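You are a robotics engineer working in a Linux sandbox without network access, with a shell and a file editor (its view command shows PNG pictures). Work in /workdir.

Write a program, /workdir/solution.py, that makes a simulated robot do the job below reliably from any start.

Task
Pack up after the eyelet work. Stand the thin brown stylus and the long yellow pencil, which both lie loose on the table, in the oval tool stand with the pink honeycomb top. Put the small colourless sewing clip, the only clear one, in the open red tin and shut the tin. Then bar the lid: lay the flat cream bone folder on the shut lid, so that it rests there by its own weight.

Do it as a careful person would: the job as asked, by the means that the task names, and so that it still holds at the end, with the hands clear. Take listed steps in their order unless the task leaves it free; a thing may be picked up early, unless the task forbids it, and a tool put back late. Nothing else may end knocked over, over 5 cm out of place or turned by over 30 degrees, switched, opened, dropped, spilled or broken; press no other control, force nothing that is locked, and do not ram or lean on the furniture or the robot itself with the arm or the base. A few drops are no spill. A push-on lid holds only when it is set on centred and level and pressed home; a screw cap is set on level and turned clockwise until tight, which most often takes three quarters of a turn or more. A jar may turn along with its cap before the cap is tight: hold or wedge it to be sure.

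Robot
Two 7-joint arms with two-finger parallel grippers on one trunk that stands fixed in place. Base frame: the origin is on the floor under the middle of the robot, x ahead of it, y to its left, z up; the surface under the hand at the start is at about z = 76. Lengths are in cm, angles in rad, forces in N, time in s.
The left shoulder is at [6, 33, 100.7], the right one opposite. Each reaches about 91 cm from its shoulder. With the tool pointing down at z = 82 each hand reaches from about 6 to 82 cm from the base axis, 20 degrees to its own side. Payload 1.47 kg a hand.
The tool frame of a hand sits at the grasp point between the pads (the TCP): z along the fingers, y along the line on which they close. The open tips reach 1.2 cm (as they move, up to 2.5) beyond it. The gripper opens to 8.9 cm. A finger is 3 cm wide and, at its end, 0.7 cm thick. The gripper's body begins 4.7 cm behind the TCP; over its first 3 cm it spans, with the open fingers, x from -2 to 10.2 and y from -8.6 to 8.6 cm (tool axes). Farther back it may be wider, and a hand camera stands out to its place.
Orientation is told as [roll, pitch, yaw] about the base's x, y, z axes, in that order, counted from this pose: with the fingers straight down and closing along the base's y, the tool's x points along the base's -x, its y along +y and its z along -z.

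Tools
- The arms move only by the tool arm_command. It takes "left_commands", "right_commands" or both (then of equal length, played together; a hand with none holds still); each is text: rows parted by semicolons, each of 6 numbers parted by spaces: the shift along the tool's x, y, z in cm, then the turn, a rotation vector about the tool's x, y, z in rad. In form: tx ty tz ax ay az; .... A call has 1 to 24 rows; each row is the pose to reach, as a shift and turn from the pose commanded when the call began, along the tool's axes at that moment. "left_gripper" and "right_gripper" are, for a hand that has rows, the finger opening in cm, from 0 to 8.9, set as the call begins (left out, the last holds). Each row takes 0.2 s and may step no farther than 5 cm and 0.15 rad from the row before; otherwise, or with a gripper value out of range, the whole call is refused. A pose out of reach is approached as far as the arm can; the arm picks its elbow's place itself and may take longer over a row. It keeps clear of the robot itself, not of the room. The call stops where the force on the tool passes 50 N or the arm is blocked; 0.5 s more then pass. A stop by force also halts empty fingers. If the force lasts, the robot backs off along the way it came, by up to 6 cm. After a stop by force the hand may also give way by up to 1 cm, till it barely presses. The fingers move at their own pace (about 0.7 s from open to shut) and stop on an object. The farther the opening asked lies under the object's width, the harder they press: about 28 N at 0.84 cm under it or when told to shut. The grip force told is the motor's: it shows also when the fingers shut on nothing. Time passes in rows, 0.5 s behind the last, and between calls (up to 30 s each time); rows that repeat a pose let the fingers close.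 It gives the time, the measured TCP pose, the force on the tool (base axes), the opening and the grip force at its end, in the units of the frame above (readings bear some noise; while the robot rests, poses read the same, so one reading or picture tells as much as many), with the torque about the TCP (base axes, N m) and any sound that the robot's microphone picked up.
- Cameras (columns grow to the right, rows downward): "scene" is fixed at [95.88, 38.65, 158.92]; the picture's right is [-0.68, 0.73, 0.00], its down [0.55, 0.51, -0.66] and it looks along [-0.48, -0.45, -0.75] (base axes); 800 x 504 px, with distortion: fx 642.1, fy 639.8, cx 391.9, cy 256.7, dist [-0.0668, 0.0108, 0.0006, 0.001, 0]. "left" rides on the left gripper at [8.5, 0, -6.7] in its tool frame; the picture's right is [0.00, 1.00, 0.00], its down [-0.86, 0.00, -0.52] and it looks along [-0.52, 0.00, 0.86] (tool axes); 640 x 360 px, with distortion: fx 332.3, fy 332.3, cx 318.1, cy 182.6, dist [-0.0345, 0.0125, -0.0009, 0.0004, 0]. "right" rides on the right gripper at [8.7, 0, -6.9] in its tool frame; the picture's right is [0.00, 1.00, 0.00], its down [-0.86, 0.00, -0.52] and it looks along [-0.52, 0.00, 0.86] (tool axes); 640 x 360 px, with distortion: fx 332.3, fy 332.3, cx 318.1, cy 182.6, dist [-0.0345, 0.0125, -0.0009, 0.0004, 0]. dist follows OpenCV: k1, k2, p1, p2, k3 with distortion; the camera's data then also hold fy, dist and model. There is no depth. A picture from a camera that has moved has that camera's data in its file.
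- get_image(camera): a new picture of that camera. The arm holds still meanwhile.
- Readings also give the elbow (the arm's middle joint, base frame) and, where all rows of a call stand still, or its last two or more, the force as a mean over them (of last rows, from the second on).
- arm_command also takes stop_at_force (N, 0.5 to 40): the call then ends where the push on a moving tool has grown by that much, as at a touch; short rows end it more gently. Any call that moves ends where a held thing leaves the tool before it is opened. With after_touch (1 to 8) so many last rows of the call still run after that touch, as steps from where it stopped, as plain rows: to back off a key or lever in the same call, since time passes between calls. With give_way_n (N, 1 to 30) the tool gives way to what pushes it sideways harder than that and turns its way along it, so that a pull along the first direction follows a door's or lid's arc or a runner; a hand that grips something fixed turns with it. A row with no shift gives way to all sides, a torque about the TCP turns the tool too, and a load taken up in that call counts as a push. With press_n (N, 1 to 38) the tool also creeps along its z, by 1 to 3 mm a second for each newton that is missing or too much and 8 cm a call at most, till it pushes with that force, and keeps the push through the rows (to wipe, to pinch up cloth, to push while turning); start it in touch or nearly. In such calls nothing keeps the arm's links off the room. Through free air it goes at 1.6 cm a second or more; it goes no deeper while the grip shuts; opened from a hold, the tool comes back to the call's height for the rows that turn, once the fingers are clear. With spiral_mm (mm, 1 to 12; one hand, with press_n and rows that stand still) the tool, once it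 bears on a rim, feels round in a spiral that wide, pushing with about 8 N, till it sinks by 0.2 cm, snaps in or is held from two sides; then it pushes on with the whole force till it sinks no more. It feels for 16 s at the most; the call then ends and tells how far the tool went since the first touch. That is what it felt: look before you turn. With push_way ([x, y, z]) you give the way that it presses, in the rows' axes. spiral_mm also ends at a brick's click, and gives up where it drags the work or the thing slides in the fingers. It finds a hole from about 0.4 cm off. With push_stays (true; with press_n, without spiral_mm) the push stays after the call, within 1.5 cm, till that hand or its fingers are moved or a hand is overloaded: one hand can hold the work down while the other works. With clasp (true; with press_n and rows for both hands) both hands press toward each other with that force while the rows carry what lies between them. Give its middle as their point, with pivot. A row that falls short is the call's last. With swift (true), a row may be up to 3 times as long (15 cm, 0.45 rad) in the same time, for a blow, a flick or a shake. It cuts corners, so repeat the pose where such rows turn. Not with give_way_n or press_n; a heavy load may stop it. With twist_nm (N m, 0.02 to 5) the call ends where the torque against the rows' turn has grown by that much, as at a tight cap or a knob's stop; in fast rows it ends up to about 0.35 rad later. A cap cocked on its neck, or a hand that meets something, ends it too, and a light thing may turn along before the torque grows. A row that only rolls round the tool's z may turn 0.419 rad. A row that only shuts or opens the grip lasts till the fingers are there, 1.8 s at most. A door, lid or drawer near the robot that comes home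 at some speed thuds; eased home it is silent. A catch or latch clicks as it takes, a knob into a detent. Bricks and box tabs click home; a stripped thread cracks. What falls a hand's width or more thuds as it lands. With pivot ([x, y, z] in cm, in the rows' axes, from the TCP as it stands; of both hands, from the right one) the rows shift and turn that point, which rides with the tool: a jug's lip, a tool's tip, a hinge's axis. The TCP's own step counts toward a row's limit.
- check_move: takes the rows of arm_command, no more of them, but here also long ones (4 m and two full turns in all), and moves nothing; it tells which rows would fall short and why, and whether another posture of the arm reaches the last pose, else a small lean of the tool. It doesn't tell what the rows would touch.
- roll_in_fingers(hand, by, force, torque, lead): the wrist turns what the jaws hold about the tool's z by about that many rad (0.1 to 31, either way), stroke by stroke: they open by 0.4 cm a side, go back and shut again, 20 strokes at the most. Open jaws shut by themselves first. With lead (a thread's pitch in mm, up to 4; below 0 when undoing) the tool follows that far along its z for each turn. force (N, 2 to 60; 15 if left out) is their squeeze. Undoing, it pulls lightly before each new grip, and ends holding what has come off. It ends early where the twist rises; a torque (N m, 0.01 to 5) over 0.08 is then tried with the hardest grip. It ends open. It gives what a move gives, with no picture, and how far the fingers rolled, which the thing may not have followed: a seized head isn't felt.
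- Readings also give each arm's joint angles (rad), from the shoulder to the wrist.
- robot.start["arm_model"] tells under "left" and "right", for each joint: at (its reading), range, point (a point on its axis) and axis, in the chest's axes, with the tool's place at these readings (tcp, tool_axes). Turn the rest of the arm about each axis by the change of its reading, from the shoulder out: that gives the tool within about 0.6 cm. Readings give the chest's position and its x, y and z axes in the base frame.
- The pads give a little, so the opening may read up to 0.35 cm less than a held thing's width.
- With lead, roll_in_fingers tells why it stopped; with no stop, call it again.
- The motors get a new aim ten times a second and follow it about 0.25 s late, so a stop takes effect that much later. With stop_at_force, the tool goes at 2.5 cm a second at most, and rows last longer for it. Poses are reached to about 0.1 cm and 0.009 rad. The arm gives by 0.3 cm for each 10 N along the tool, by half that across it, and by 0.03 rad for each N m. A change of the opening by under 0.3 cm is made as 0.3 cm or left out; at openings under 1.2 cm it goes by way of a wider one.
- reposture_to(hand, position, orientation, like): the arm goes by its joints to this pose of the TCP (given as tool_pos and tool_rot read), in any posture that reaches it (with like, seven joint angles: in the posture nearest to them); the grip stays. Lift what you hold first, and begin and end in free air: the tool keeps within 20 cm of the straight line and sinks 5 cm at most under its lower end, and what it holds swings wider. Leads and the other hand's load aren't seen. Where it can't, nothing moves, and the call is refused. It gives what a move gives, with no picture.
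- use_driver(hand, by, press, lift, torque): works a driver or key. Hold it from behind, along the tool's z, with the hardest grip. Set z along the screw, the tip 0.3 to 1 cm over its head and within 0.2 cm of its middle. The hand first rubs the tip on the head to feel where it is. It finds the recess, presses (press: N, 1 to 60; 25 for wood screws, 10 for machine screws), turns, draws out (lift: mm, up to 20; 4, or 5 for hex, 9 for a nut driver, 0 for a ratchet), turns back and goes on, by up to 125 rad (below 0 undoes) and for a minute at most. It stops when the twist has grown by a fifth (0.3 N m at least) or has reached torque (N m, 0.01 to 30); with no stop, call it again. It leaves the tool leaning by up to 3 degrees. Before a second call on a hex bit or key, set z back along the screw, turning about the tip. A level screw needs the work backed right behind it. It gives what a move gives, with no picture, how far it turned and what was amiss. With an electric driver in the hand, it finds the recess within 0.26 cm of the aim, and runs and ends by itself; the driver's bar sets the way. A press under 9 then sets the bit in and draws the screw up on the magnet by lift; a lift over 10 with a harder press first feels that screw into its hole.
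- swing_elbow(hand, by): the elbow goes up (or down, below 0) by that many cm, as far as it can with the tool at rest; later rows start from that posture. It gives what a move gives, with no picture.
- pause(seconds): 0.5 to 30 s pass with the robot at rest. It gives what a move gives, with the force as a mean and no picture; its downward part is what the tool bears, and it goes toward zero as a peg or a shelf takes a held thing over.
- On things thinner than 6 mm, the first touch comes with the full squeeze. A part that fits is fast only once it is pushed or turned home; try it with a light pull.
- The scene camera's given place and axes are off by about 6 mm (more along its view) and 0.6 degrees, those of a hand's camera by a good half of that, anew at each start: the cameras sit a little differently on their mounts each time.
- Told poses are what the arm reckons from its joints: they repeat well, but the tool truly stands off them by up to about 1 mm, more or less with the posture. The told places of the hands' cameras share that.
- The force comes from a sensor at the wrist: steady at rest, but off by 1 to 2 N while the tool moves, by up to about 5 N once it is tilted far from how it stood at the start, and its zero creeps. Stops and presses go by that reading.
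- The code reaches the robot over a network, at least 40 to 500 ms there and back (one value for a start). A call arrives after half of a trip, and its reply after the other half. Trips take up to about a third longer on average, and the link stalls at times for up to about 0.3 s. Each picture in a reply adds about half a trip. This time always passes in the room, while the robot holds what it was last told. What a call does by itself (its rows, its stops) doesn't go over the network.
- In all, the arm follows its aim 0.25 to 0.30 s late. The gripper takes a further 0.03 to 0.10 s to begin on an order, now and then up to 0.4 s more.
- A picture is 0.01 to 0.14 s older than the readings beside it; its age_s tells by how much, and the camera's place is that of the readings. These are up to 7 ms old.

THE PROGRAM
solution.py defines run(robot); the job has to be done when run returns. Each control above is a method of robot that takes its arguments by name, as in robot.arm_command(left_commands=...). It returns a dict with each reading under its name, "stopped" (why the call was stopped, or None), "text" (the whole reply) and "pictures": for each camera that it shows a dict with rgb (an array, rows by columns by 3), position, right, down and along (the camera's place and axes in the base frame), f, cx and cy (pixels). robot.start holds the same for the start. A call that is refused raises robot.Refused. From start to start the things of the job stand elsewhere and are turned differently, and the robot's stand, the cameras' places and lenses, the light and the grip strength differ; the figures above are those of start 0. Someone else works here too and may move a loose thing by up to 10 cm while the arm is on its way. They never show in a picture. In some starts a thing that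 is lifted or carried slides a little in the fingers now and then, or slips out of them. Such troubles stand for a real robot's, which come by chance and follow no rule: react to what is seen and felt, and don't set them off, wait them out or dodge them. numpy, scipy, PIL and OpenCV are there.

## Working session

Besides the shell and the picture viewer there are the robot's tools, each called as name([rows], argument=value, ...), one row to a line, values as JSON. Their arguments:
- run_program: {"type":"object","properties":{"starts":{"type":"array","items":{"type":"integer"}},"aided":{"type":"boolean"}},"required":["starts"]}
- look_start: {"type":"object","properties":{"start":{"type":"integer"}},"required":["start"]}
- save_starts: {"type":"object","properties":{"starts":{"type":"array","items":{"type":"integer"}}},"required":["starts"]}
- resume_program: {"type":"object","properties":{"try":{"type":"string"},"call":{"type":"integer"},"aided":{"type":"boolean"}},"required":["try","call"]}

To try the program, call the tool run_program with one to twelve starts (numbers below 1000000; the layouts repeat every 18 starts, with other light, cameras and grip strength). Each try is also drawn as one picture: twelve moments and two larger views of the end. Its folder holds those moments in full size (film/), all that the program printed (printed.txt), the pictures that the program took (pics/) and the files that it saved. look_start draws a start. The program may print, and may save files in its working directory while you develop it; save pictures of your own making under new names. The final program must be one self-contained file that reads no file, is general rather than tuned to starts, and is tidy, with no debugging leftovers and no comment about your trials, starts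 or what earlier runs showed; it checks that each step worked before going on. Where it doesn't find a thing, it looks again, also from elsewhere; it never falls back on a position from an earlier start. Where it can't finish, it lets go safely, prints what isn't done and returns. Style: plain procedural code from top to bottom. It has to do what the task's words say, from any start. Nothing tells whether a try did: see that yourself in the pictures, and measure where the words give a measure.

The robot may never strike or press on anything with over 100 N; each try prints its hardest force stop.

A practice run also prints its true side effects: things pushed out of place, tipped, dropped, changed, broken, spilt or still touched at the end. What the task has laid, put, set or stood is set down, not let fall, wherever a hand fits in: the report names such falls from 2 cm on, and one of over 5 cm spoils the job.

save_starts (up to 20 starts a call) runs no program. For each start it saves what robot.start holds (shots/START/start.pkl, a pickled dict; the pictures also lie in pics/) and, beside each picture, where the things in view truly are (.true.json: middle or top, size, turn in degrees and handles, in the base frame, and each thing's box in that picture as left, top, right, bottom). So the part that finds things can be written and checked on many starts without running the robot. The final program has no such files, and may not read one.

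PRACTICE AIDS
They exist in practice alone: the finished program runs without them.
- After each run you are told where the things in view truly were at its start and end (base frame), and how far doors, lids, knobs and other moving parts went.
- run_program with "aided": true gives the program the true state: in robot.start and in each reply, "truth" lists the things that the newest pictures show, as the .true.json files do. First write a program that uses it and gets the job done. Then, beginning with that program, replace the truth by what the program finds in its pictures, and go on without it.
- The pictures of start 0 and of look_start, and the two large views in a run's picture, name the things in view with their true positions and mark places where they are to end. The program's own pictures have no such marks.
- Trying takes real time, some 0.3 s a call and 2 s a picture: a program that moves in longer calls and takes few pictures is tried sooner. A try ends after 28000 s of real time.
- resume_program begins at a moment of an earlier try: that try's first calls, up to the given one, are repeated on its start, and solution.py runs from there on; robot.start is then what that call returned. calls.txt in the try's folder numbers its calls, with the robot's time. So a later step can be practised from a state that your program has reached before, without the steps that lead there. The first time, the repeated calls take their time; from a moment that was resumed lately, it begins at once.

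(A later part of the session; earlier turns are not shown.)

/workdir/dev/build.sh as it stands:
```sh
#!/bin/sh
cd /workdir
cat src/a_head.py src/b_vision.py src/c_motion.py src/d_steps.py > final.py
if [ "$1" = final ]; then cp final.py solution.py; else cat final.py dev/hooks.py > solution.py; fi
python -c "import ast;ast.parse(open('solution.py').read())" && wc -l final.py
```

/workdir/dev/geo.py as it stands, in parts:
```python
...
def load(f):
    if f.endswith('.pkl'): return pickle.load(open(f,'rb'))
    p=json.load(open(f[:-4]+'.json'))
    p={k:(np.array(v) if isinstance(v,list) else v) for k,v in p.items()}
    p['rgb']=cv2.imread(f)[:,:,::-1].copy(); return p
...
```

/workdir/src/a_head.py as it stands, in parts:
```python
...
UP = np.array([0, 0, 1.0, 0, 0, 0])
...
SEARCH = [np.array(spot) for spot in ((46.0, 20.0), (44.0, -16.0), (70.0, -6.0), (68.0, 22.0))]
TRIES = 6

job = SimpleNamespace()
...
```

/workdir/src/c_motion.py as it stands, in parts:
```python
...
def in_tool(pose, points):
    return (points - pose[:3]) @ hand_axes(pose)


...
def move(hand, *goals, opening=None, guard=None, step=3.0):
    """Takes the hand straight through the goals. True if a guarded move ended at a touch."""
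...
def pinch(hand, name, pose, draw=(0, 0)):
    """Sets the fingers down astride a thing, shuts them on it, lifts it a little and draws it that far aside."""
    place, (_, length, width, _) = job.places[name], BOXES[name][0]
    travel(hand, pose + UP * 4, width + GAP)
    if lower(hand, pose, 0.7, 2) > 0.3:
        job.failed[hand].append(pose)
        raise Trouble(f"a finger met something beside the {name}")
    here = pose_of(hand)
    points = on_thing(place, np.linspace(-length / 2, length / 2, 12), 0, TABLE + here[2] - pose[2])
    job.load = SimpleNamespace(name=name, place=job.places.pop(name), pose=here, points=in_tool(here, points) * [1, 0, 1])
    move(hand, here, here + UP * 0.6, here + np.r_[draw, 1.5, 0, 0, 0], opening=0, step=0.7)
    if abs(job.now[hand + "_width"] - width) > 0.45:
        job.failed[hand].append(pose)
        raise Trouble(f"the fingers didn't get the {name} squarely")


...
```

View /workdir/runs/036_start148/film.png

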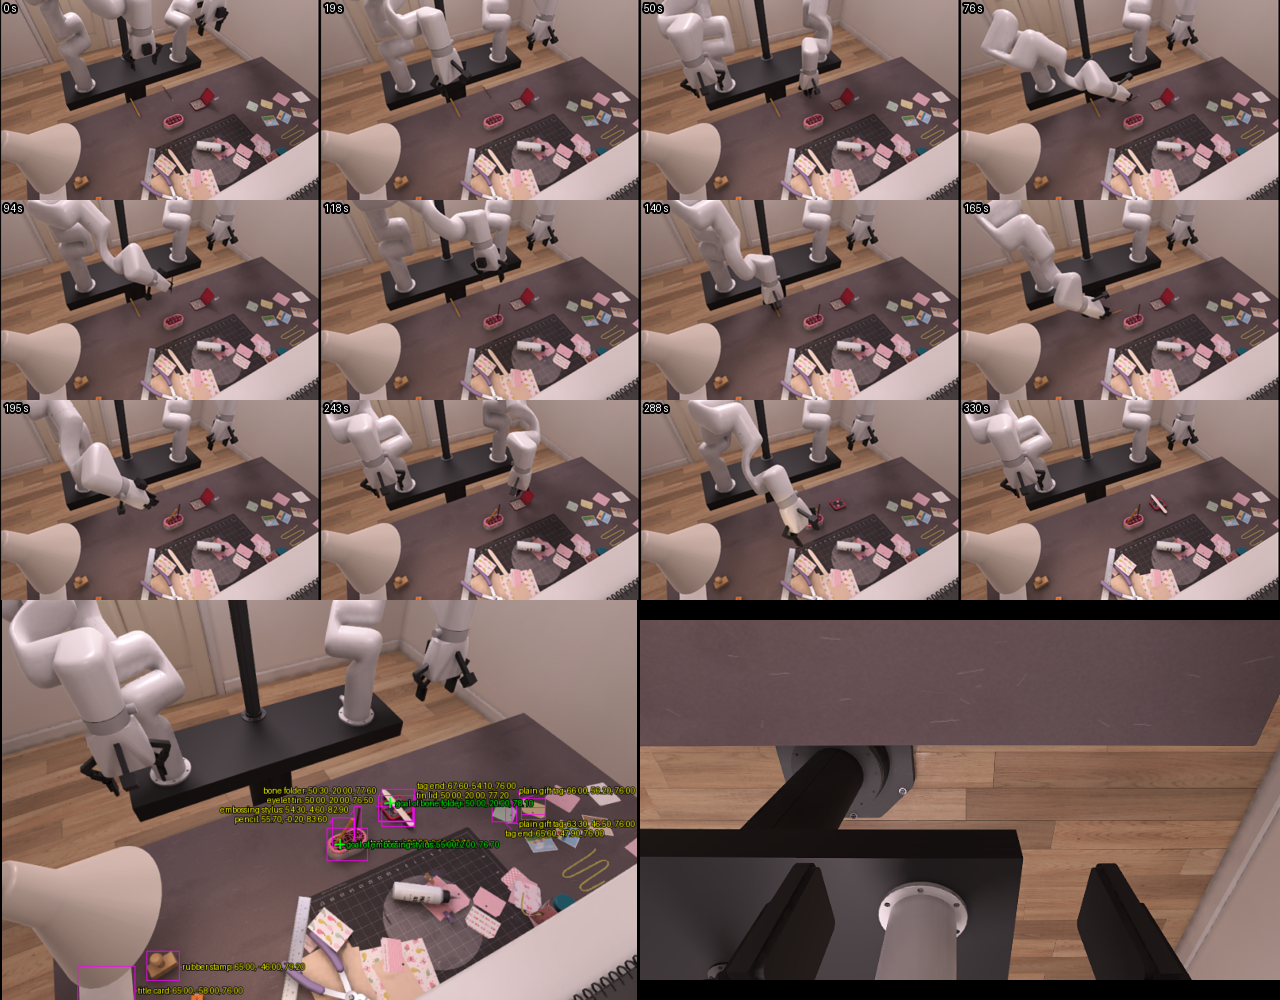

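```bash
cd /workdir; python - <<'E'
def sub(f, a, b):
    s=open(f).read(); assert s.count(a)==1,(f,a,s.count(a)); open(f,'w').write(s.replace(a,b))
H,M,S='src/a_head.py','src/c_motion.py','src/d_steps.py'
sub(M,'''    job.load = SimpleNamespace(name=name, place=job.places.pop(name), pose=here, points=in_tool(here, points) * [1, 0, 1])
    move(hand, here, here + UP * 0.6, here + np.r_[draw, 1.5, 0, 0, 0], opening=0, step=0.7)
''','''    job.load = SimpleNamespace(name=name, place=job.places.pop(name) + np.r_[draw, 0], pose=here + np.r_[draw, 0, 0, 0, 0],
                               points=in_tool(here, points) * [1, 0, 1])
    move(hand, here, here + UP * 0.6, job.load.pose + UP * 1.5, opening=0, step=0.7)
''')
sub(H,'TRIES = 6','TRIES = 10')
E
dev/build.sh; sed -n '/^036_start146/p' /dev/null; grep -n -E "lay_folder|Trouble|MOVED" runs/036_start146/log.txt | cut -c1-210 | sed -n 8,24p; sed -n 150,160p runs/036_start148/log.txt | cut -c1-200
```

```text
1220 final.py
238:   350.6 lay_folder/pinch/travel/move r 4 [ 69.68 -11.61  95.41   0.11   0.44   0.05] w 3.16 F [0.5, -0.2, -1.6]   
239:   356.6 lay_folder/pinch/travel/move r 5 [ 69.53 -11.55  83.09   0.11   0.45   0.05] w 3.16 F [-0.2, 0.0, -1.3]   
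240:   358.9 lay_folder/pinch/lower/move r 1 [ 69.51 -11.5   80.16   0.11   0.45   0.05] w 3.16 F [0.2, 0.1, -1.2]   
241:   361.2 lay_folder/pinch/lower/move r 7 [ 69.57 -11.52  79.07   0.11   0.44   0.05] w 3.16 F [0.0, -0.1, -0.7] stopped in row  
243:   364.1 lay_folder/pinch/move r 8 [ 65.54 -11.99  80.57   0.1    0.45   0.05] w 1.85 F [0.2, 0.3, -1.1]   ([69.6, -11.6, 78.0], -174.0, 1)
244:   366.5 lay_folder/follow/travel/move r 6 [ 65.62 -12.05  89.38   0.1    0.44   0.05] w 1.85 F [0.0, 0.0, -1.9]   ([69.7, -11.6, 86.8], -174.0, 1)
245:  MOVED bone folder [69.7, -11.6, 86.8] -174.0 -> [66.4, 5.1, 76.5] -147.0 179
246:   369.3 lay_folder/follow/travel/move r 16 [61.46  5.36 89.35  0.46  0.38  0.19] w 0.0 F [0.7, 0.2, -1.2] stopped in row ['heard: thud'] 
247:Trouble: the fingers have lost the folder
256:   379.9 lay_folder/find/look/travel/park/travel/move r 3 [46.85 11.66 97.81  0.83  0.4   0.44] w 8.88 F [1.2, 0.9, -1.6]   
257:   385.0 lay_folder/find/look/travel/park/travel/move r 16 [ 35.36 -37.97 100.04   0.01  -0.     0.  ] w 8.88 F [-0.3, 0.3, -0.2]   
258:   388.5 lay_folder/find/look/travel/move l 12 [58.05  7.09 98.11 -0.47  0.49 -0.24] w 8.88 F [0.8, 0.8, 0.5]   
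259:   391.0 lay_folder/find/look/travel/move l 2 [58.04  7.09 94.76 -0.47  0.49 -0.25] w 8.88 F [0.9, 0.6, 1.0]   
260:  PIC p26_lay_folder-find-look offset [ 0.02 -0.71  0.83] real 588
263:   393.9 lay_folder/find/look/travel/move l 2 [58.03  7.04 98.21 -0.46  0.49 -0.25] w 8.88 F [1.1, 0.2, 0.8]   
264:   395.4 lay_folder/find/look/travel/move l 2 [62.05  7.2  98.25 -0.43  0.56 -0.26] w 8.88 F [1.1, 0.2, 0.7]   
265:   398.8 lay_folder/find/look/travel/move l 2 [61.98  7.24 92.29 -0.43  0.56 -0.26] w 8.88 F [0.7, 0.4, 1.0]   
   184.5 stand_rod/insert_rod/travel/move r 1 [54.37 -3.91 90.16 -1.61  0.03  0.78] w 0.71 F [0.2, -0.1, 0.2]   ([54.5, -1.4, 87.9], 177.0, 0)
  PIC p15_stand_rod-insert_rod offset [-0.04  0.19 -0.28] real 299
     held_rod_end (array([313.99, 103.92]), ([54.5, -1.4, 87.9], 177.0, 0))
     fit_lattice (array([54.9 ,  2.24,  1.57]), 0.16, 0.86)
     fit_lattice (array([54.88,  1.96,  1.57]), -0.0, 0.86)
     rod_tip (array([5.14, 0.  , 8.62]), array([44.73, -6.4 , 76.  ]))
   186.2 stand_rod/insert_rod/move r 1 [54.76 -3.52 89.82 -1.62  0.02  0.76] w 0.71 F [-0.1, -0.1, 0.1]   ([54.8, -1.1, 87.5], 177.0, 2)
   190.2 stand_rod/insert_rod/move r 20 [54.71 -3.48 86.17 -1.61  0.01  0.76] w 0.71 F [0.2, 0.3, 0.6] stopped in row  ([54.8, -1.0, 83.9], 178.0, 2)
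  MOVED pencil [54.8, -1.0, 83.9] 178.0 -> [55.7, -0.2, 83.6] 178.0 16
   191.3 stand_rod/let_go/set_opening r 1 [54.78 -3.39 86.16 -1.61  0.01  0.76] w 2.01 F [0.3, 0.1, 0.0]   
   192.9 stand_rod/move r 5 [54.49 -9.45 88.1  -1.61  0.01  0.77] w 2.01 F [0.3, 0.4, 0.1]   
```

run_program(starts=[162,168,171,173,174,178,157,159,163,167,172,176], aided=true)

```text
start 162: the program ran to its end; ended at 327 s after 157 calls; force stops 0; side effects: none; picture: runs/037_start162/film.png
truly, at the start (base frame, cm): pencil middle [42.5, -21.8, 76.4], turned -90.0 degrees; tool stand middle [60.0, -8.0, 77.7], turned -90.0 degrees; embossing stylus middle [41.0, -0.9, 76.3], turned -90.0 degrees; sewing clip middle [56.0, 22.0, 76.3], turned -90.0 degrees; eyelet tin middle [55.0, 10.0, 76.5], turned -90.0 degrees; tin lid middle [55.0, 15.4, 80.4], turned to 115.0 degrees (shut 0.0, open 115.0); bone folder middle [78.6, -16.1, 76.5], turned -174.0 degrees; eyelet middle [55.0, 12.2, 76.3], turned -53.0 degrees; clip jaw middle [56.0, 21.8, 76.6], turned to -0.0 degrees (shut 0.0, open 32.0); eyelet middle [53.8, 10.0, 76.3], turned -53.0 degrees; eyelet middle [55.9, 11.1, 76.3], turned -53.0 degrees; eyelet middle [55.7, 8.9, 76.3], turned -53.0 degrees; eyelet middle [55.3, 7.8, 76.3], turned -53.0 degrees; pear card middle [77.5, -21.8, 77.6], turned 23.0 degrees; plain gift tag middle [68.3, 36.5, 76.0], turned 121.0 degrees; glue bottle middle [80.1, 1.4, 78.2], turned 146.0 degrees
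truly, at the end (base frame, cm): pencil middle [60.1, -10.9, 83.9], turned 163.0 degrees; tool stand middle [60.0, -8.0, 77.7], turned -90.0 degrees; embossing stylus middle [59.3, -5.4, 82.9], turned 176.0 degrees; eyelet tin middle [55.0, 9.9, 76.5], turned -90.0 degrees; tin lid middle [55.0, 9.9, 77.2], turned to 1.0 degrees (shut 0.0, open 115.0); bone folder middle [55.2, 10.0, 77.6], turned -136.0 degrees; plain gift tag middle [68.3, 36.5, 76.0], turned 121.0 degrees; tag end middle [70.6, 37.9, 76.0], turned to 0.0 degrees (shut 0.0, open 80.0)
truly, parts that move: tin lid turns from 0 (shut) to 115 (open) degrees: 115 at the start, 0.2 to 115 on the way, 1 at the end; clip jaw turns from 0 (shut) to 32 (open) degrees: -0 at the start, -0 to 2 on the way, -0 at the end; clip jaw turns from 0 (shut) to 32 (open) degrees: -0 at the start, -0 to -0 on the way, -0 at the end; tag end turns from 0 (shut) to 80 (open) degrees: 0 at the start, 0 to 0 on the way, 0 at the end; clip jaw turns from 0 (shut) to 32 (open) degrees: 2 at the start, 2 to 2 on the way, 2 at the end; booklet cover turns from 0 (shut) to 178 (open) degrees: -0 at the start, -0 to -0 on the way, -0 at the end; pliers handle turns from 0 (shut) to 8 (open) degrees: -0 at the start, -0 to -0 on the way, -0 at the end; clip jaw turns from 0 (shut) to 32 (open) degrees: -0 at the start, -0 to -0 on the way, -0 at the end

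start 168: the program ran to its end; ended at 320 s after 155 calls; force stops 0; side effects: none; picture: runs/037_start168/film.png
truly, at the start (base frame, cm): pencil middle [37.5, -21.8, 76.4], turned -90.0 degrees; tool stand middle [55.0, -8.0, 77.7], turned -90.0 degrees; embossing stylus middle [36.0, -0.9, 76.3], turned -90.0 degrees; sewing clip middle [51.0, 22.0, 76.3], turned -90.0 degrees; eyelet tin middle [50.0, 10.0, 76.5], turned -90.0 degrees; tin lid middle [50.0, 15.4, 80.4], turned to 115.0 degrees (shut 0.0, open 115.0); bone folder middle [73.6, -16.1, 76.5], turned -174.0 degrees; clip jaw middle [51.0, 21.8, 76.6], turned to -0.0 degrees (shut 0.0, open 32.0); eyelet middle [50.0, 12.2, 76.3], turned -53.0 degrees; eyelet middle [48.8, 10.0, 76.3], turned -53.0 degrees; eyelet middle [50.9, 11.1, 76.3], turned -53.0 degrees; eyelet middle [50.7, 8.9, 76.3], turned -53.0 degrees; eyelet middle [50.3, 7.8, 76.3], turned -53.0 degrees; plain gift tag middle [63.3, 36.5, 76.0], turned 121.0 degrees; tag end middle [65.6, 37.9, 76.0], turned to 0.0 degrees (shut 0.0, open 80.0)
truly, at the end (base frame, cm): pencil middle [55.0, -10.8, 83.9], turned 165.0 degrees; tool stand middle [55.0, -8.0, 77.7], turned -90.0 degrees; embossing stylus middle [54.3, -5.4, 82.9], turned -174.0 degrees; eyelet tin middle [50.1, 9.9, 76.5], turned -90.0 degrees; tin lid middle [50.1, 9.9, 77.2], turned to 1.0 degrees (shut 0.0, open 115.0); bone folder middle [50.3, 10.1, 77.6], turned -135.0 degrees; plain gift tag middle [63.3, 36.5, 76.0], turned 121.0 degrees; tag end middle [65.6, 37.9, 76.0], turned to 0.0 degrees (shut 0.0, open 80.0); plain gift tag middle [66.0, 46.2, 76.0], turned 38.0 degrees; tag end middle [67.6, 44.1, 76.0], turned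 to 0.0 degrees (shut 0.0, open 80.0); rubber stamp middle [65.0, -56.0, 79.2], turned -80.0 degrees; album page middle [67.5, 56.5, 76.0], turned -73.0 degrees
truly, parts that move: tin lid turns from 0 (shut) to 115 (open) degrees: 115 at the start, 0.2 to 115 on the way, 1 at the end; clip jaw turns from 0 (shut) to 32 (open) degrees: -0 at the start, -0 to 2 on the way, -0 at the end; tag end turns from 0 (shut) to 80 (open) degrees: 0 at the start, 0 to 0 on the way, -0 at the end; clip jaw turns from 0 (shut) to 32 (open) degrees: -0 at the start, -0 to -0 on the way, -0 at the end; clip jaw turns from 0 (shut) to 32 (open) degrees: 2 at the start, 2 to 2.2 on the way, 2.2 at the end; tag end turns from 0 (shut) to 80 (open) degrees: 0 at the start, 0 to 0 on the way, 0 at the end; tag end turns from 0 (shut) to 80 (open) degrees: 0 at the start, 0 to 0 on the way, 0 at the end; booklet cover turns from 0 (shut) to 178 (open) degrees: -0 at the start, -0 to -0 on the way, -0 at the end

start 171: the program ran to its end; ended at 329 s after 155 calls; force stops 0; side effects: none; picture: runs/037_start171/film.png
truly, at the start (base frame, cm): pencil middle [32.5, -16.8, 76.4], turned -90.0 degrees; tool stand middle [50.0, -3.0, 77.7], turned -90.0 degrees; embossing stylus middle [31.0, 4.1, 76.3], turned -90.0 degrees; sewing clip middle [46.0, 27.0, 76.3], turned -90.0 degrees; eyelet tin middle [45.0, 15.0, 76.5], turned -90.0 degrees; tin lid middle [45.0, 20.4, 80.4], turned to 115.0 degrees (shut 0.0, open 115.0); bone folder middle [68.6, -11.1, 76.5], turned -174.0 degrees; eyelet middle [45.3, 12.8, 76.3], turned -53.0 degrees; eyelet middle [45.7, 13.9, 76.3], turned -53.0 degrees; pear card middle [67.5, -16.8, 77.6], turned 23.0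 degrees; eyelet middle [43.8, 15.0, 76.3], turned -53.0 degrees; eyelet middle [45.9, 16.1, 76.3], turned -53.0 degrees; eyelet middle [45.0, 17.2, 76.3], turned -53.0 degrees; glue bottle middle [70.1, 6.4, 78.2], turned 146.0 degrees; clip jaw middle [46.0, 26.8, 76.6], turned to -0.0 degrees (shut 0.0, open 32.0); offcut card middle [67.9, -22.1, 76.0], turned 19.0 degrees
truly, at the end (base frame, cm): pencil middle [50.0, -5.9, 83.9], turned 176.0 degrees; tool stand middle [50.0, -3.0, 77.7], turned -90.0 degrees; embossing stylus middle [49.4, -0.3, 82.9], turned -158.0 degrees; eyelet tin middle [45.0, 14.9, 76.5], turned -90.0 degrees; tin lid middle [45.0, 14.9, 77.2], turned to 1.0 degrees (shut 0.0, open 115.0); bone folder middle [45.0, 14.7, 77.6], turned 180.0 degrees; plain gift tag middle [58.3, 41.5, 76.0], turned 121.0 degrees; tag end middle [60.6, 42.9, 76.0], turned to 0.0 degrees (shut 0.0, open 80.0); rubber stamp middle [60.0, -51.0, 79.2], turned -80.0 degrees; plain gift tag middle [61.0, 51.2, 76.0], turned 38.0 degrees; tag end middle [62.6, 49.1, 76.0], turned to 0.0 degrees (shut 0.0, open 80.0); title card middle [60.0, -63.0, 76.0], turned -94.0 degrees; album page middle [62.5, 61.5, 76.0], turned -73.0 degrees; pear card middle [67.5, -16.8, 77.6], turned 22.0 degrees; ruler middle [71.6, -27.1, 76.2], turned -33.0 degrees
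truly, parts that move: tin lid turns from 0 (shut) to 115 (open) degrees: 115 at the start, 0.1 to 115 on the way, 1 at the end; clip jaw turns from 0 (shut) to 32 (open) degrees: -0 at the start, -0 to 2 on the way, -0 at the end; clip jaw turns from 0 (shut) to 32 (open) degrees: -0 at the start, -0 to -0 on the way, -0 at the end; clip jaw turns from 0 (shut) to 32 (open) degrees: 2 at the start, 2 to 2 on the way, 2 at the end; tag end turns from 0 (shut) to 80 (open) degrees: 0 at the start, 0 to 0 on the way, -0 at the end; pliers handle turns from 0 (shut) to 8 (open) degrees: -0 at the start, -0 to -0 on the way, -0 at the end; booklet cover turns from 0 (shut) to 178 (open) degrees: -0 at the start, -0 to -0 on the way, -0 at the end; clip jaw turns from 0 (shut) to 32 (open) degrees: -0 at the start, -0 to -0 on the way, -0 at the end

start 173: the program ran to its end; ended at 333 s after 158 calls; force stops 0; side effects: card pear was pushed out of place; picture: runs/037_start173/film.png
truly, at the start (base frame, cm): pencil middle [37.5, -21.8, 76.4], turned -90.0 degrees; tool stand middle [55.0, -8.0, 77.7], turned -90.0 degrees; embossing stylus middle [36.0, -0.9, 76.3], turned -90.0 degrees; sewing clip middle [51.0, 22.0, 76.3], turned -90.0 degrees; eyelet tin middle [50.0, 10.0, 76.5], turned -90.0 degrees; tin lid middle [50.0, 15.4, 80.4], turned to 115.0 degrees (shut 0.0, open 115.0); bone folder middle [73.6, -16.1, 76.5], turned -174.0 degrees; clip jaw middle [51.0, 21.8, 76.6], turned to -0.0 degrees (shut 0.0, open 32.0); eyelet middle [50.0, 12.2, 76.3], turned -53.0 degrees; eyelet middle [48.8, 10.0, 76.3], turned -53.0 degrees; eyelet middle [50.9, 11.1, 76.3], turned -53.0 degrees; eyelet middle [50.3, 7.8, 76.3],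 turned -53.0 degrees; eyelet middle [50.7, 8.9, 76.3], turned -53.0 degrees; pear card middle [72.5, -21.8, 77.6], turned 23.0 degrees; plain gift tag middle [63.3, 36.5, 76.0], turned 121.0 degrees; glue bottle middle [75.1, 1.4, 78.2], turned 146.0 degrees
truly, at the end (base frame, cm): pencil middle [55.0, -10.9, 83.9], turned 165.0 degrees; tool stand middle [55.0, -8.0, 77.7], turned -90.0 degrees; embossing stylus middle [54.2, -5.4, 82.9], turned 167.0 degrees; eyelet tin middle [50.0, 9.9, 76.5], turned -90.0 degrees; tin lid middle [50.0, 9.9, 77.2], turned to 1.1 degrees (shut 0.0, open 115.0); bone folder middle [50.2, 10.0, 77.6], turned -135.0 degrees; plain gift tag middle [63.3, 36.5, 76.0], turned 121.0 degrees; tag end middle [65.6, 37.9, 76.0], turned to 0.0 degrees (shut 0.0, open 80.0); plain gift tag middle [66.0, 46.2, 76.0], turned 38.0 degrees; tag end middle [67.6, 44.1, 76.0], turned to 0.0 degrees (shut 0.0, open 80.0); rubber stamp middle [65.0, -56.0, 79.2], turned -80.0 degrees; album page middle [67.5, 56.5, 76.0], turned -73.0 degrees
truly, parts that move: tin lid turns from 0 (shut) to 115 (open) degrees: 115 at the start, 0.1 to 115 on the way, 1.1 at the end; clip jaw turns from 0 (shut) to 32 (open) degrees: -0 at the start, -0 to 2 on the way, -0 at the end; tag end turns from 0 (shut) to 80 (open) degrees: 0 at the start, 0 to 0 on the way, 0 at the end; clip jaw turns from 0 (shut) to 32 (open) degrees: -0 at the start, -0 to -0 on the way, -0 at the end; clip jaw turns from 0 (shut) to 32 (open) degrees: 2 at the start, 2 to 2 on the way, 2 at the end; tag end turns from 0 (shut) to 80 (open) degrees: 0 at the start, 0 to 0 on the way, 0 at the end; tag end turns from 0 (shut) to 80 (open) degrees: 0 at the start, 0 to 0 on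 the way, 0 at the end; booklet cover turns from 0 (shut) to 178 (open) degrees: -0 at the start, -0 to -0 on the way, -0 at the end

start 174: the program ran to its end; ended at 345 s after 153 calls; force stops 0; side effects: none; picture: runs/037_start174/film.png
truly, at the start (base frame, cm): pencil middle [47.5, -31.8, 76.4], turned -90.0 degrees; tool stand middle [65.0, -18.0, 77.7], turned -90.0 degrees; embossing stylus middle [46.0, -10.9, 76.3], turned -90.0 degrees; sewing clip middle [61.0, 12.0, 76.3], turned -90.0 degrees; eyelet tin middle [60.0, 0.0, 76.5], turned -90.0 degrees; tin lid middle [60.0, 5.4, 80.4], turned to 115.0 degrees (shut 0.0, open 115.0); bone folder middle [83.6, -26.1, 76.5], turned -174.0 degrees; clip jaw middle [61.0, 11.8, 76.6], turned to -0.0 degrees (shut 0.0, open 32.0); eyelet middle [60.0, 2.2, 76.3], turned -53.0 degrees; eyelet middle [58.8, 0.0, 76.3], turned -53.0 degrees; eyelet middle [60.9, 1.1, 76.3], turned -53.0 degrees; eyelet middle [60.7, -1.1, 76.3], turned -53.0 degrees; eyelet middle [60.3, -2.2, 76.3], turned -53.0 degrees; plain gift tag middle [73.3, 26.5, 76.0], turned 121.0 degrees; tag end middle [75.6, 27.9, 76.0], turned to 0.0 degrees (shut 0.0, open 80.0)
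truly, at the end (base frame, cm): pencil middle [65.1, -20.8, 83.9], turned 155.0 degrees; tool stand middle [65.0, -18.0, 77.7], turned -90.0 degrees; embossing stylus middle [65.3, -15.4, 82.9], turned 171.0 degrees; sewing clip middle [62.0, -1.9, 76.7], turned -89.0 degrees; eyelet tin middle [60.1, -0.1, 76.5], turned -90.0 degrees; tin lid middle [60.1, -0.1, 77.2], turned to 1.0 degrees (shut 0.0, open 115.0); bone folder middle [60.2, 0.1, 77.6], turned -180.0 degrees
truly, parts that move: tin lid turns from 0 (shut) to 115 (open) degrees: 115 at the start, 0.1 to 115 on the way, 1 at the end; clip jaw turns from 0 (shut) to 32 (open) degrees: -0 at the start, -0 to 2 on the way, -0 at the end; tag end turns from 0 (shut) to 80 (open) degrees: 0 at the start, 0 to 0 on the way, 0 at the end; clip jaw turns from 0 (shut) to 32 (open) degrees: -0 at the start, -0 to -0 on the way, -0 at the end; clip jaw turns from 0 (shut) to 32 (open) degrees: 2 at the start, 2 to 2 on the way, 2 at the end; booklet cover turns from 0 (shut) to 178 (open) degrees: -0 at the start, -0 to -0 on the way, -0 at the end; tag end turns from 0 (shut) to 80 (open) degrees: 0 at the start, 0 to 0 on the way, 0 at the end; tag end turns from 0 (shut) to 80 (open) degrees: -0 at the start, -0 to -0 on the way, -0 at the end

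start 178: the program ran to its end; ended at 363 s after 173 calls; force stops 0; side effects: none; picture: runs/037_start178/film.png
truly, at the start (base frame, cm): pencil middle [37.5, -21.8, 76.4], turned -90.0 degrees; tool stand middle [55.0, -8.0, 77.7], turned -90.0 degrees; embossing stylus middle [36.0, -0.9, 76.3], turned -90.0 degrees; sewing clip middle [51.0, 22.0, 76.3], turned -90.0 degrees; eyelet tin middle [50.0, 10.0, 76.5], turned -90.0 degrees; tin lid middle [50.0, 15.4, 80.4], turned to 115.0 degrees (shut 0.0, open 115.0); bone folder middle [73.6, -16.1, 76.5], turned -174.0 degrees; clip jaw middle [51.0, 21.8, 76.6], turned to -0.0 degrees (shut 0.0, open 32.0); eyelet middle [50.0, 12.2, 76.3], turned -53.0 degrees; eyelet middle [48.8, 10.0, 76.3], turned -53.0 degrees; eyelet middle [50.9, 11.1, 76.3], turned -53.0 degrees; eyelet middle [50.7, 8.9, 76.3], turned -53.0 degrees; eyelet middle [50.3, 7.8, 76.3], turned -53.0 degrees; plain gift tag middle [63.3, 36.5, 76.0], turned 121.0 degrees; pear card middle [72.5, -21.8, 77.6], turned 23.0 degrees; tag end middle [65.6, 37.9, 76.0], turned to 0.0 degrees (shut 0.0, open 80.0)
truly, at the end (base frame, cm): pencil middle [55.0, -10.9, 83.9], turned 165.0 degrees; tool stand middle [55.0, -8.0, 77.7], turned -90.0 degrees; embossing stylus middle [54.3, -5.4, 82.9], turned 169.0 degrees; eyelet tin middle [50.0, 9.9, 76.5], turned -90.0 degrees; tin lid middle [50.0, 9.9, 77.2], turned to 1.1 degrees (shut 0.0, open 115.0); bone folder middle [49.9, 10.0, 77.6], turned -137.0 degrees; rubber stamp middle [65.0, -56.0, 79.2], turned -80.0 degrees
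truly, parts that move: tin lid turns from 0 (shut) to 115 (open) degrees: 115 at the start, 0.1 to 115 on the way, 1.1 at the end; clip jaw turns from 0 (shut) to 32 (open) degrees: -0 at the start, -0 to 2 on the way, -0 at the end; tag end turns from 0 (shut) to 80 (open) degrees: 0 at the start, 0 to 0 on the way, 0 at the end; clip jaw turns from 0 (shut) to 32 (open) degrees: -0 at the start, -0 to -0 on the way, -0 at the end; clip jaw turns from 0 (shut) to 32 (open) degrees: 2 at the start, 2 to 2.2 on the way, 2.2 at the end; tag end turns from 0 (shut) to 80 (open) degrees: 0 at the start, 0 to 0 on the way, 0 at the end; tag end turns from 0 (shut) to 80 (open) degrees: 0 at the start, 0 to 0 on the way, 0 at the end; booklet cover turns from 0 (shut) to 178 (open) degrees: -0 at the start, -0 to -0 on the way, -0 at the end
Trouble: the fingers have lost the clip

start 157: the program ran to its end; ended at 379 s after 173 calls; force stops 0; side effects: none; picture: runs/037_start157/film.png
truly, at the start (base frame, cm): pencil middle [47.5, -31.8, 76.4], turned -90.0 degrees; tool stand middle [65.0, -18.0, 77.7], turned -90.0 degrees; embossing stylus middle [46.0, -10.9, 76.3], turned -90.0 degrees; sewing clip middle [61.0, 12.0, 76.3], turned -90.0 degrees; eyelet tin middle [60.0, 0.0, 76.5], turned -90.0 degrees; tin lid middle [60.0, 5.4, 80.4], turned to 115.0 degrees (shut 0.0, open 115.0); bone folder middle [83.6, -26.1, 76.5], turned -174.0 degrees; clip jaw middle [61.0, 11.8, 76.6], turned to -0.0 degrees (shut 0.0, open 32.0); eyelet middle [60.0, 2.2, 76.3], turned -53.0 degrees; eyelet middle [58.8, 0.0, 76.3], turned -53.0 degrees; eyelet middle [60.9, 1.1, 76.3], turned -53.0 degrees; eyelet middle [60.7, -1.1, 76.3],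 turned -53.0 degrees; eyelet middle [60.3, -2.2, 76.3], turned -53.0 degrees; plain gift tag middle [73.3, 26.5, 76.0], turned 121.0 degrees; pear card middle [82.5, -31.8, 77.6], turned 23.0 degrees; offcut card middle [82.9, -37.1, 76.0], turned 19.0 degrees
truly, at the end (base frame, cm): pencil middle [65.0, -20.9, 83.9], turned 167.0 degrees; tool stand middle [65.0, -18.0, 77.7], turned -90.0 degrees; embossing stylus middle [65.2, -15.4, 82.9], turned 171.0 degrees; eyelet tin middle [61.2, -0.4, 76.5], turned -92.0 degrees; tin lid middle [61.2, -0.4, 77.2], turned to 1.0 degrees (shut 0.0, open 115.0); bone folder middle [59.9, -0.2, 77.6], turned 180.0 degrees
truly, parts that move: tin lid turns from 0 (shut) to 115 (open) degrees: 115 at the start, -0 to 115 on the way, 1 at the end; clip jaw turns from 0 (shut) to 32 (open) degrees: -0 at the start, -0 to 2 on the way, -0 at the end; tag end turns from 0 (shut) to 80 (open) degrees: 0 at the start, 0 to 0 on the way, -0 at the end; clip jaw turns from 0 (shut) to 32 (open) degrees: -0 at the start, -0 to -0 on the way, -0 at the end; clip jaw turns from 0 (shut) to 32 (open) degrees: 2 at the start, 2 to 2 on the way, 2 at the end; booklet cover turns from 0 (shut) to 178 (open) degrees: -0 at the start, -0 to -0 on the way, -0 at the end; pliers handle turns from 0 (shut) to 8 (open) degrees: -0 at the start, -0 to -0 on the way, -0 at the end; tag end turns from 0 (shut) to 80 (open) degrees: 0 at the start, 0 to 0 on the way, 0 at the end
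Trouble: the fingers have lost the clip

start 159: the program ran to its end; ended at 350 s after 160 calls; force stops 0; side effects: none; picture: runs/037_start159/film.png
truly, at the start (base frame, cm): pencil middle [42.5, -31.8, 76.4], turned -90.0 degrees; tool stand middle [60.0, -18.0, 77.7], turned -90.0 degrees; embossing stylus middle [41.0, -10.9, 76.3], turned -90.0 degrees; sewing clip middle [56.0, 12.0, 76.3], turned -90.0 degrees; eyelet tin middle [55.0, 0.0, 76.5], turned -90.0 degrees; tin lid middle [55.0, 5.4, 80.4], turned to 115.0 degrees (shut 0.0, open 115.0); bone folder middle [78.6, -26.1, 76.5], turned -174.0 degrees; clip jaw middle [56.0, 11.8, 76.6], turned to -0.0 degrees (shut 0.0, open 32.0); eyelet middle [55.0, 2.2, 76.3], turned -53.0 degrees; eyelet middle [53.8, 0.0, 76.3], turned -53.0 degrees; eyelet middle [55.9, 1.1, 76.3], turned -53.0 degrees; eyelet middle [55.7, -1.1, 76.3], turned -53.0 degrees; eyelet middle [55.3, -2.2, 76.3], turned -53.0 degrees; plain gift tag middle [68.3, 26.5, 76.0], turned 121.0 degrees; tag end middle [70.6, 27.9, 76.0], turned to 0.0 degrees (shut 0.0, open 80.0); tag end middle [72.6, 34.1, 76.0], turned to 0.0 degrees (shut 0.0, open 80.0)
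truly, at the end (base frame, cm): pencil middle [60.1, -21.0, 83.9], turned 128.0 degrees; tool stand middle [60.0, -18.0, 77.7], turned -90.0 degrees; embossing stylus middle [60.1, -15.3, 82.9], turned 170.0 degrees; sewing clip middle [53.6, -2.2, 76.7], turned -136.0 degrees; eyelet tin middle [55.1, -0.1, 76.5], turned -90.0 degrees; tin lid middle [55.1, -0.1, 77.2], turned to 0.9 degrees (shut 0.0, open 115.0); bone folder middle [55.2, 0.0, 77.6], turned 178.0 degrees
truly, parts that move: tin lid turns from 0 (shut) to 115 (open) degrees: 115 at the start, 0.2 to 115 on the way, 0.9 at the end; clip jaw turns from 0 (shut) to 32 (open) degrees: -0 at the start, -0 to 2 on the way, -0 at the end; tag end turns from 0 (shut) to 80 (open) degrees: 0 at the start, 0 to 0 on the way, 0 at the end; tag end turns from 0 (shut) to 80 (open) degrees: 0 at the start, 0 to 0 on the way, 0 at the end; clip jaw turns from 0 (shut) to 32 (open) degrees: -0 at the start, -0 to -0 on the way, -0 at the end; clip jaw turns from 0 (shut) to 32 (open) degrees: 2 at the start, 2 to 2 on the way, 2 at the end; booklet cover turns from 0 (shut) to 178 (open) degrees: -0 at the start, -0 to -0 on the way, -0 at the end; pliers handle turns from 0 (shut) to 8 (open) degrees: -0 at the start, -0 to -0 on the way, -0 at the end

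start 163: the program ran to its end; ended at 369 s after 156 calls; force stops 0; side effects: none; picture: runs/037_start163/film.png
truly, at the start (base frame, cm): pencil middle [32.5, -16.8, 76.4], turned -90.0 degrees; tool stand middle [50.0, -3.0, 77.7], turned -90.0 degrees; embossing stylus middle [31.0, 4.1, 76.3], turned -90.0 degrees; sewing clip middle [46.0, 27.0, 76.3], turned -90.0 degrees; eyelet tin middle [45.0, 15.0, 76.5], turned -90.0 degrees; tin lid middle [45.0, 20.4, 80.4], turned to 115.0 degrees (shut 0.0, open 115.0); bone folder middle [68.6, -11.1, 76.5], turned -174.0 degrees; clip jaw middle [46.0, 26.8, 76.6], turned to -0.0 degrees (shut 0.0, open 32.0); eyelet middle [45.0, 17.2, 76.3], turned -53.0 degrees; eyelet middle [43.8, 15.0, 76.3], turned -53.0 degrees; eyelet middle [45.9, 16.1, 76.3], turned -53.0 degrees; eyelet middle [45.7, 13.9, 76.3], turned -53.0 degrees; eyelet middle [45.3, 12.8, 76.3], turned -53.0 degrees; pear card middle [67.5, -16.8, 77.6], turned 23.0 degrees; plain gift tag middle [58.3, 41.5, 76.0], turned 121.0 degrees; tag end middle [60.6, 42.9, 76.0], turned to 0.0 degrees (shut 0.0, open 80.0)
truly, at the end (base frame, cm): pencil middle [50.1, -6.0, 83.9], turned 177.0 degrees; tool stand middle [50.0, -3.0, 77.7], turned -90.0 degrees; embossing stylus middle [49.1, -0.2, 82.8], turned -161.0 degrees; eyelet tin middle [45.1, 15.0, 76.5], turned -90.0 degrees; tin lid middle [45.1, 15.0, 77.2], turned to 1.0 degrees (shut 0.0, open 115.0); bone folder middle [45.3, 15.2, 77.6], turned -179.0 degrees; plain gift tag middle [58.3, 41.5, 76.0], turned 121.0 degrees; tag end middle [60.6, 42.9, 76.0], turned to 0.0 degrees (shut 0.0, open 80.0); rubber stamp middle [60.0, -51.0, 79.2], turned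 -80.0 degrees; plain gift tag middle [61.0, 51.2, 76.0], turned 38.0 degrees; tag end middle [62.6, 49.1, 76.0], turned to 0.0 degrees (shut 0.0, open 80.0); title card middle [60.0, -63.0, 76.0], turned -94.0 degrees; garden photo middle [70.5, 43.5, 76.0], turned -109.0 degrees; album page middle [62.5, 61.5, 76.0], turned -73.0 degrees; offcut card middle [67.9, -22.1, 76.0], turned 19.0 degrees; eraser middle [71.0, -47.0, 76.6], turned -20.0 degrees
truly, parts that move: tin lid turns from 0 (shut) to 115 (open) degrees: 115 at the start, 0.1 to 115 on the way, 1 at the end; clip jaw turns from 0 (shut) to 32 (open) degrees: -0 at the start, -0 to 2 on the way, -0 at the end; tag end turns from 0 (shut) to 80 (open) degrees: 0 at the start, 0 to 0 on the way, -0 at the end; clip jaw turns from 0 (shut) to 32 (open) degrees: -0 at the start, -0 to -0 on the way, -0 at the end; clip jaw turns from 0 (shut) to 32 (open) degrees: 2 at the start, 2 to 2 on the way, 2 at the end; booklet cover turns from 0 (shut) to 178 (open) degrees: -0 at the start, -0 to -0 on the way, -0 at the end; pliers handle turns from 0 (shut) to 8 (open) degrees: -0 at the start, -0 to -0 on the way, -0 at the end; clip jaw turns from 0 (shut) to 32 (open) degrees: -0 at the start, -0 to -0 on the way, -0 at the end

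start 167: the program ran to its end; ended at 343 s after 157 calls; force stops 0; side effects: none; picture: runs/037_start167/film.png
truly, at the start (base frame, cm): pencil middle [42.5, -11.8, 76.4], turned -90.0 degrees; tool stand middle [60.0, 2.0, 77.7], turned -90.0 degrees; embossing stylus middle [41.0, 9.1, 76.3], turned -90.0 degrees; sewing clip middle [56.0, 32.0, 76.3], turned -90.0 degrees; eyelet tin middle [55.0, 20.0, 76.5], turned -90.0 degrees; tin lid middle [55.0, 25.4, 80.4], turned to 115.0 degrees (shut 0.0, open 115.0); bone folder middle [78.6, -6.1, 76.5], turned -174.0 degrees; clip jaw middle [56.0, 31.8, 76.6], turned to -0.0 degrees (shut 0.0, open 32.0); eyelet middle [55.0, 22.2, 76.3], turned -53.0 degrees; eyelet middle [53.8, 20.0, 76.3], turned -53.0 degrees; eyelet middle [55.9, 21.1, 76.3], turned -53.0 degrees; eyelet middle [55.7, 18.9, 76.3], turned -53.0 degrees; eyelet middle [55.3, 17.8, 76.3], turned -53.0 degrees; plain gift tag middle [68.3, 46.5, 76.0], turned 121.0 degrees; tag end middle [70.6, 47.9, 76.0], turned to 0.0 degrees (shut 0.0, open 80.0); plain gift tag middle [71.0, 56.2, 76.0], turned 38.0 degrees
truly, at the end (base frame, cm): pencil middle [59.8, -0.8, 83.9], turned 176.0 degrees; tool stand middle [60.0, 2.0, 77.7], turned -90.0 degrees; embossing stylus middle [59.2, 5.0, 82.8], turned -169.0 degrees; eyelet tin middle [55.2, 19.7, 76.5], turned -88.0 degrees; tin lid middle [55.2, 19.7, 77.2], turned to 1.1 degrees (shut 0.0, open 115.0); bone folder middle [55.4, 19.8, 77.6], turned -133.0 degrees; plain gift tag middle [68.3, 46.5, 76.0], turned 121.0 degrees; rubber stamp middle [70.0, -46.0, 79.2], turned -80.0 degrees; tag end middle [70.6, 47.9, 76.0], turned to 0.0 degrees (shut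 0.0, open 80.0)
truly, parts that move: tin lid turns from 0 (shut) to 115 (open) degrees: 115 at the start, 0.1 to 115 on the way, 1.1 at the end; clip jaw turns from 0 (shut) to 32 (open) degrees: -0 at the start, -0 to 2 on the way, -0 at the end; tag end turns from 0 (shut) to 80 (open) degrees: 0 at the start, 0 to 0 on the way, 0 at the end; clip jaw turns from 0 (shut) to 32 (open) degrees: -0 at the start, -0 to -0 on the way, -0 at the end; clip jaw turns from 0 (shut) to 32 (open) degrees: 2 at the start, 2 to 2 on the way, 2 at the end; booklet cover turns from 0 (shut) to 178 (open) degrees: -0 at the start, -0 to -0 on the way, -0 at the end; pliers handle turns from 0 (shut) to 8 (open) degrees: -0 at the start, -0 to -0 on the way, -0 at the end; clip jaw turns from 0 (shut) to 32 (open) degrees: -0 at the start, -0 to -0 on the way, -0 at the end

start 172: the program ran to its end; ended at 405 s after 186 calls; force stops 0; side effects: none; picture: runs/037_start172/film.png
truly, at the start (base frame, cm): pencil middle [47.5, -16.8, 76.4], turned -90.0 degrees; tool stand middle [65.0, -3.0, 77.7], turned -90.0 degrees; embossing stylus middle [46.0, 4.1, 76.3], turned -90.0 degrees; sewing clip middle [61.0, 27.0, 76.3], turned -90.0 degrees; eyelet tin middle [60.0, 15.0, 76.5], turned -90.0 degrees; tin lid middle [60.0, 20.4, 80.4], turned to 115.0 degrees (shut 0.0, open 115.0); bone folder middle [83.6, -11.1, 76.5], turned -174.0 degrees; clip jaw middle [61.0, 26.8, 76.6], turned to -0.0 degrees (shut 0.0, open 32.0); eyelet middle [58.8, 15.0, 76.3], turned -53.0 degrees; eyelet middle [60.0, 17.2, 76.3], turned -53.0 degrees; eyelet middle [60.9, 16.1, 76.3], turned -53.0 degrees; eyelet middle [60.7, 13.9, 76.3], turned -53.0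 degrees; eyelet middle [60.3, 12.8, 76.3], turned -53.0 degrees
truly, at the end (base frame, cm): pencil middle [64.9, -5.8, 83.9], turned 167.0 degrees; tool stand middle [65.0, -3.0, 77.7], turned -90.0 degrees; embossing stylus middle [64.3, -0.4, 82.9], turned -169.0 degrees; eyelet tin middle [60.3, 14.5, 76.5], turned -90.0 degrees; tin lid middle [60.3, 14.5, 77.2], turned to 1.0 degrees (shut 0.0, open 115.0); bone folder middle [60.2, 14.6, 77.6], turned -135.0 degrees
truly, parts that move: tin lid turns from 0 (shut) to 115 (open) degrees: 115 at the start, 0.1 to 115 on the way, 1 at the end; clip jaw turns from 0 (shut) to 32 (open) degrees: -0 at the start, -0 to 2 on the way, -0 at the end; clip jaw turns from 0 (shut) to 32 (open) degrees: -0 at the start, -0 to -0 on the way, -0 at the end; clip jaw turns from 0 (shut) to 32 (open) degrees: 2 at the start, 2 to 2 on the way, 2 at the end; booklet cover turns from 0 (shut) to 178 (open) degrees: -0 at the start, -0 to -0 on the way, -0 at the end; tag end turns from 0 (shut) to 80 (open) degrees: 0 at the start, 0 to 0 on the way, 0 at the end; clip jaw turns from 0 (shut) to 32 (open) degrees: -0 at the start, -0 to -0 on the way, -0 at the end; clip jaw turns from 0 (shut) to 32 (open) degrees: -0 at the start, -0 to -0 on the way, -0 at the end
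Trouble: the fingers have lost the folder
Trouble: the fingers have lost the folder

start 176: the program ran to its end; ended at 388 s after 168 calls; force stops 0; side effects: none; picture: runs/037_start176/film.png
truly, at the start (base frame, cm): pencil middle [32.5, -31.8, 76.4], turned -90.0 degrees; tool stand middle [50.0, -18.0, 77.7], turned -90.0 degrees; embossing stylus middle [31.0, -10.9, 76.3], turned -90.0 degrees; sewing clip middle [46.0, 12.0, 76.3], turned -90.0 degrees; eyelet tin middle [45.0, 0.0, 76.5], turned -90.0 degrees; tin lid middle [45.0, 5.4, 80.4], turned to 115.0 degrees (shut 0.0, open 115.0); bone folder middle [68.6, -26.1, 76.5], turned -174.0 degrees; clip jaw middle [46.0, 11.8, 76.6], turned to -0.0 degrees (shut 0.0, open 32.0); eyelet middle [45.0, 2.2, 76.3], turned -53.0 degrees; eyelet middle [45.9, 1.1, 76.3], turned -53.0 degrees; eyelet middle [43.8, 0.0, 76.3], turned -53.0 degrees; eyelet middle [45.7, -1.1, 76.3], turned -53.0 degrees; eyelet middle [45.3, -2.2, 76.3], turned -53.0 degrees; plain gift tag middle [58.3, 26.5, 76.0], turned 121.0 degrees; tag end middle [60.6, 27.9, 76.0], turned to 0.0 degrees (shut 0.0, open 80.0); tag end middle [62.6, 34.1, 76.0], turned to 0.0 degrees (shut 0.0, open 80.0)
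truly, at the end (base frame, cm): pencil middle [50.0, -20.8, 83.9], turned 139.0 degrees; tool stand middle [50.0, -18.0, 77.7], turned -90.0 degrees; embossing stylus middle [49.3, -15.4, 82.9], turned -171.0 degrees; sewing clip middle [43.4, -1.9, 76.7], turned -59.0 degrees; eyelet tin middle [44.9, -0.1, 76.5], turned -90.0 degrees; tin lid middle [44.9, -0.1, 77.2], turned to 1.0 degrees (shut 0.0, open 115.0); bone folder middle [44.9, 0.1, 77.6], turned -136.0 degrees; plain gift tag middle [58.3, 26.5, 76.0], turned 121.0 degrees; plain gift tag middle [61.0, 36.2, 76.0], turned 38.0 degrees; tag end middle [60.6, 27.9, 76.0], turned to 0.0 degrees (shut 0.0, open 80.0); tag end middle [62.6, 34.1, 76.0], turned to 0.0 degrees (shut 0.0, open 80.0); album page middle [62.5, 46.5, 76.0], turned -73.0 degrees; pear card middle [67.5, -31.8, 77.6], turned 23.0 degrees; offcut card middle [67.9, -37.1, 76.0], turned 19.0 degrees; clip jaw middle [43.5, -2.0, 77.0], turned to -0.0 degrees (shut 0.0, open 32.0); ruler middle [71.6, -42.1, 76.2], turned -33.0 degrees
truly, parts that move: tin lid turns from 0 (shut) to 115 (open) degrees: 115 at the start, 0.1 to 115 on the way, 1 at the end; clip jaw turns from 0 (shut) to 32 (open) degrees: -0 at the start, -0 to 2 on the way, -0 at the end; tag end turns from 0 (shut) to 80 (open) degrees: 0 at the start, 0 to 0 on the way, 0 at the end; tag end turns from 0 (shut) to 80 (open) degrees: 0 at the start, 0 to 0 on the way, 0 at the end; clip jaw turns from 0 (shut) to 32 (open) degrees: 2 at the start, 2 to 2 on the way, 2 at the end; booklet cover turns from 0 (shut) to 178 (open) degrees: -0 at the start, -0 to -0 on the way, -0 at the end; clip jaw turns from 0 (shut) to 32 (open) degrees: 2.1 at the start, 2.1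 to 2.1 on the way, 2.1 at the end; tag end turns from 0 (shut) to 80 (open) degrees: -0 at the start, -0 to -0 on the way, -0 at the end
```

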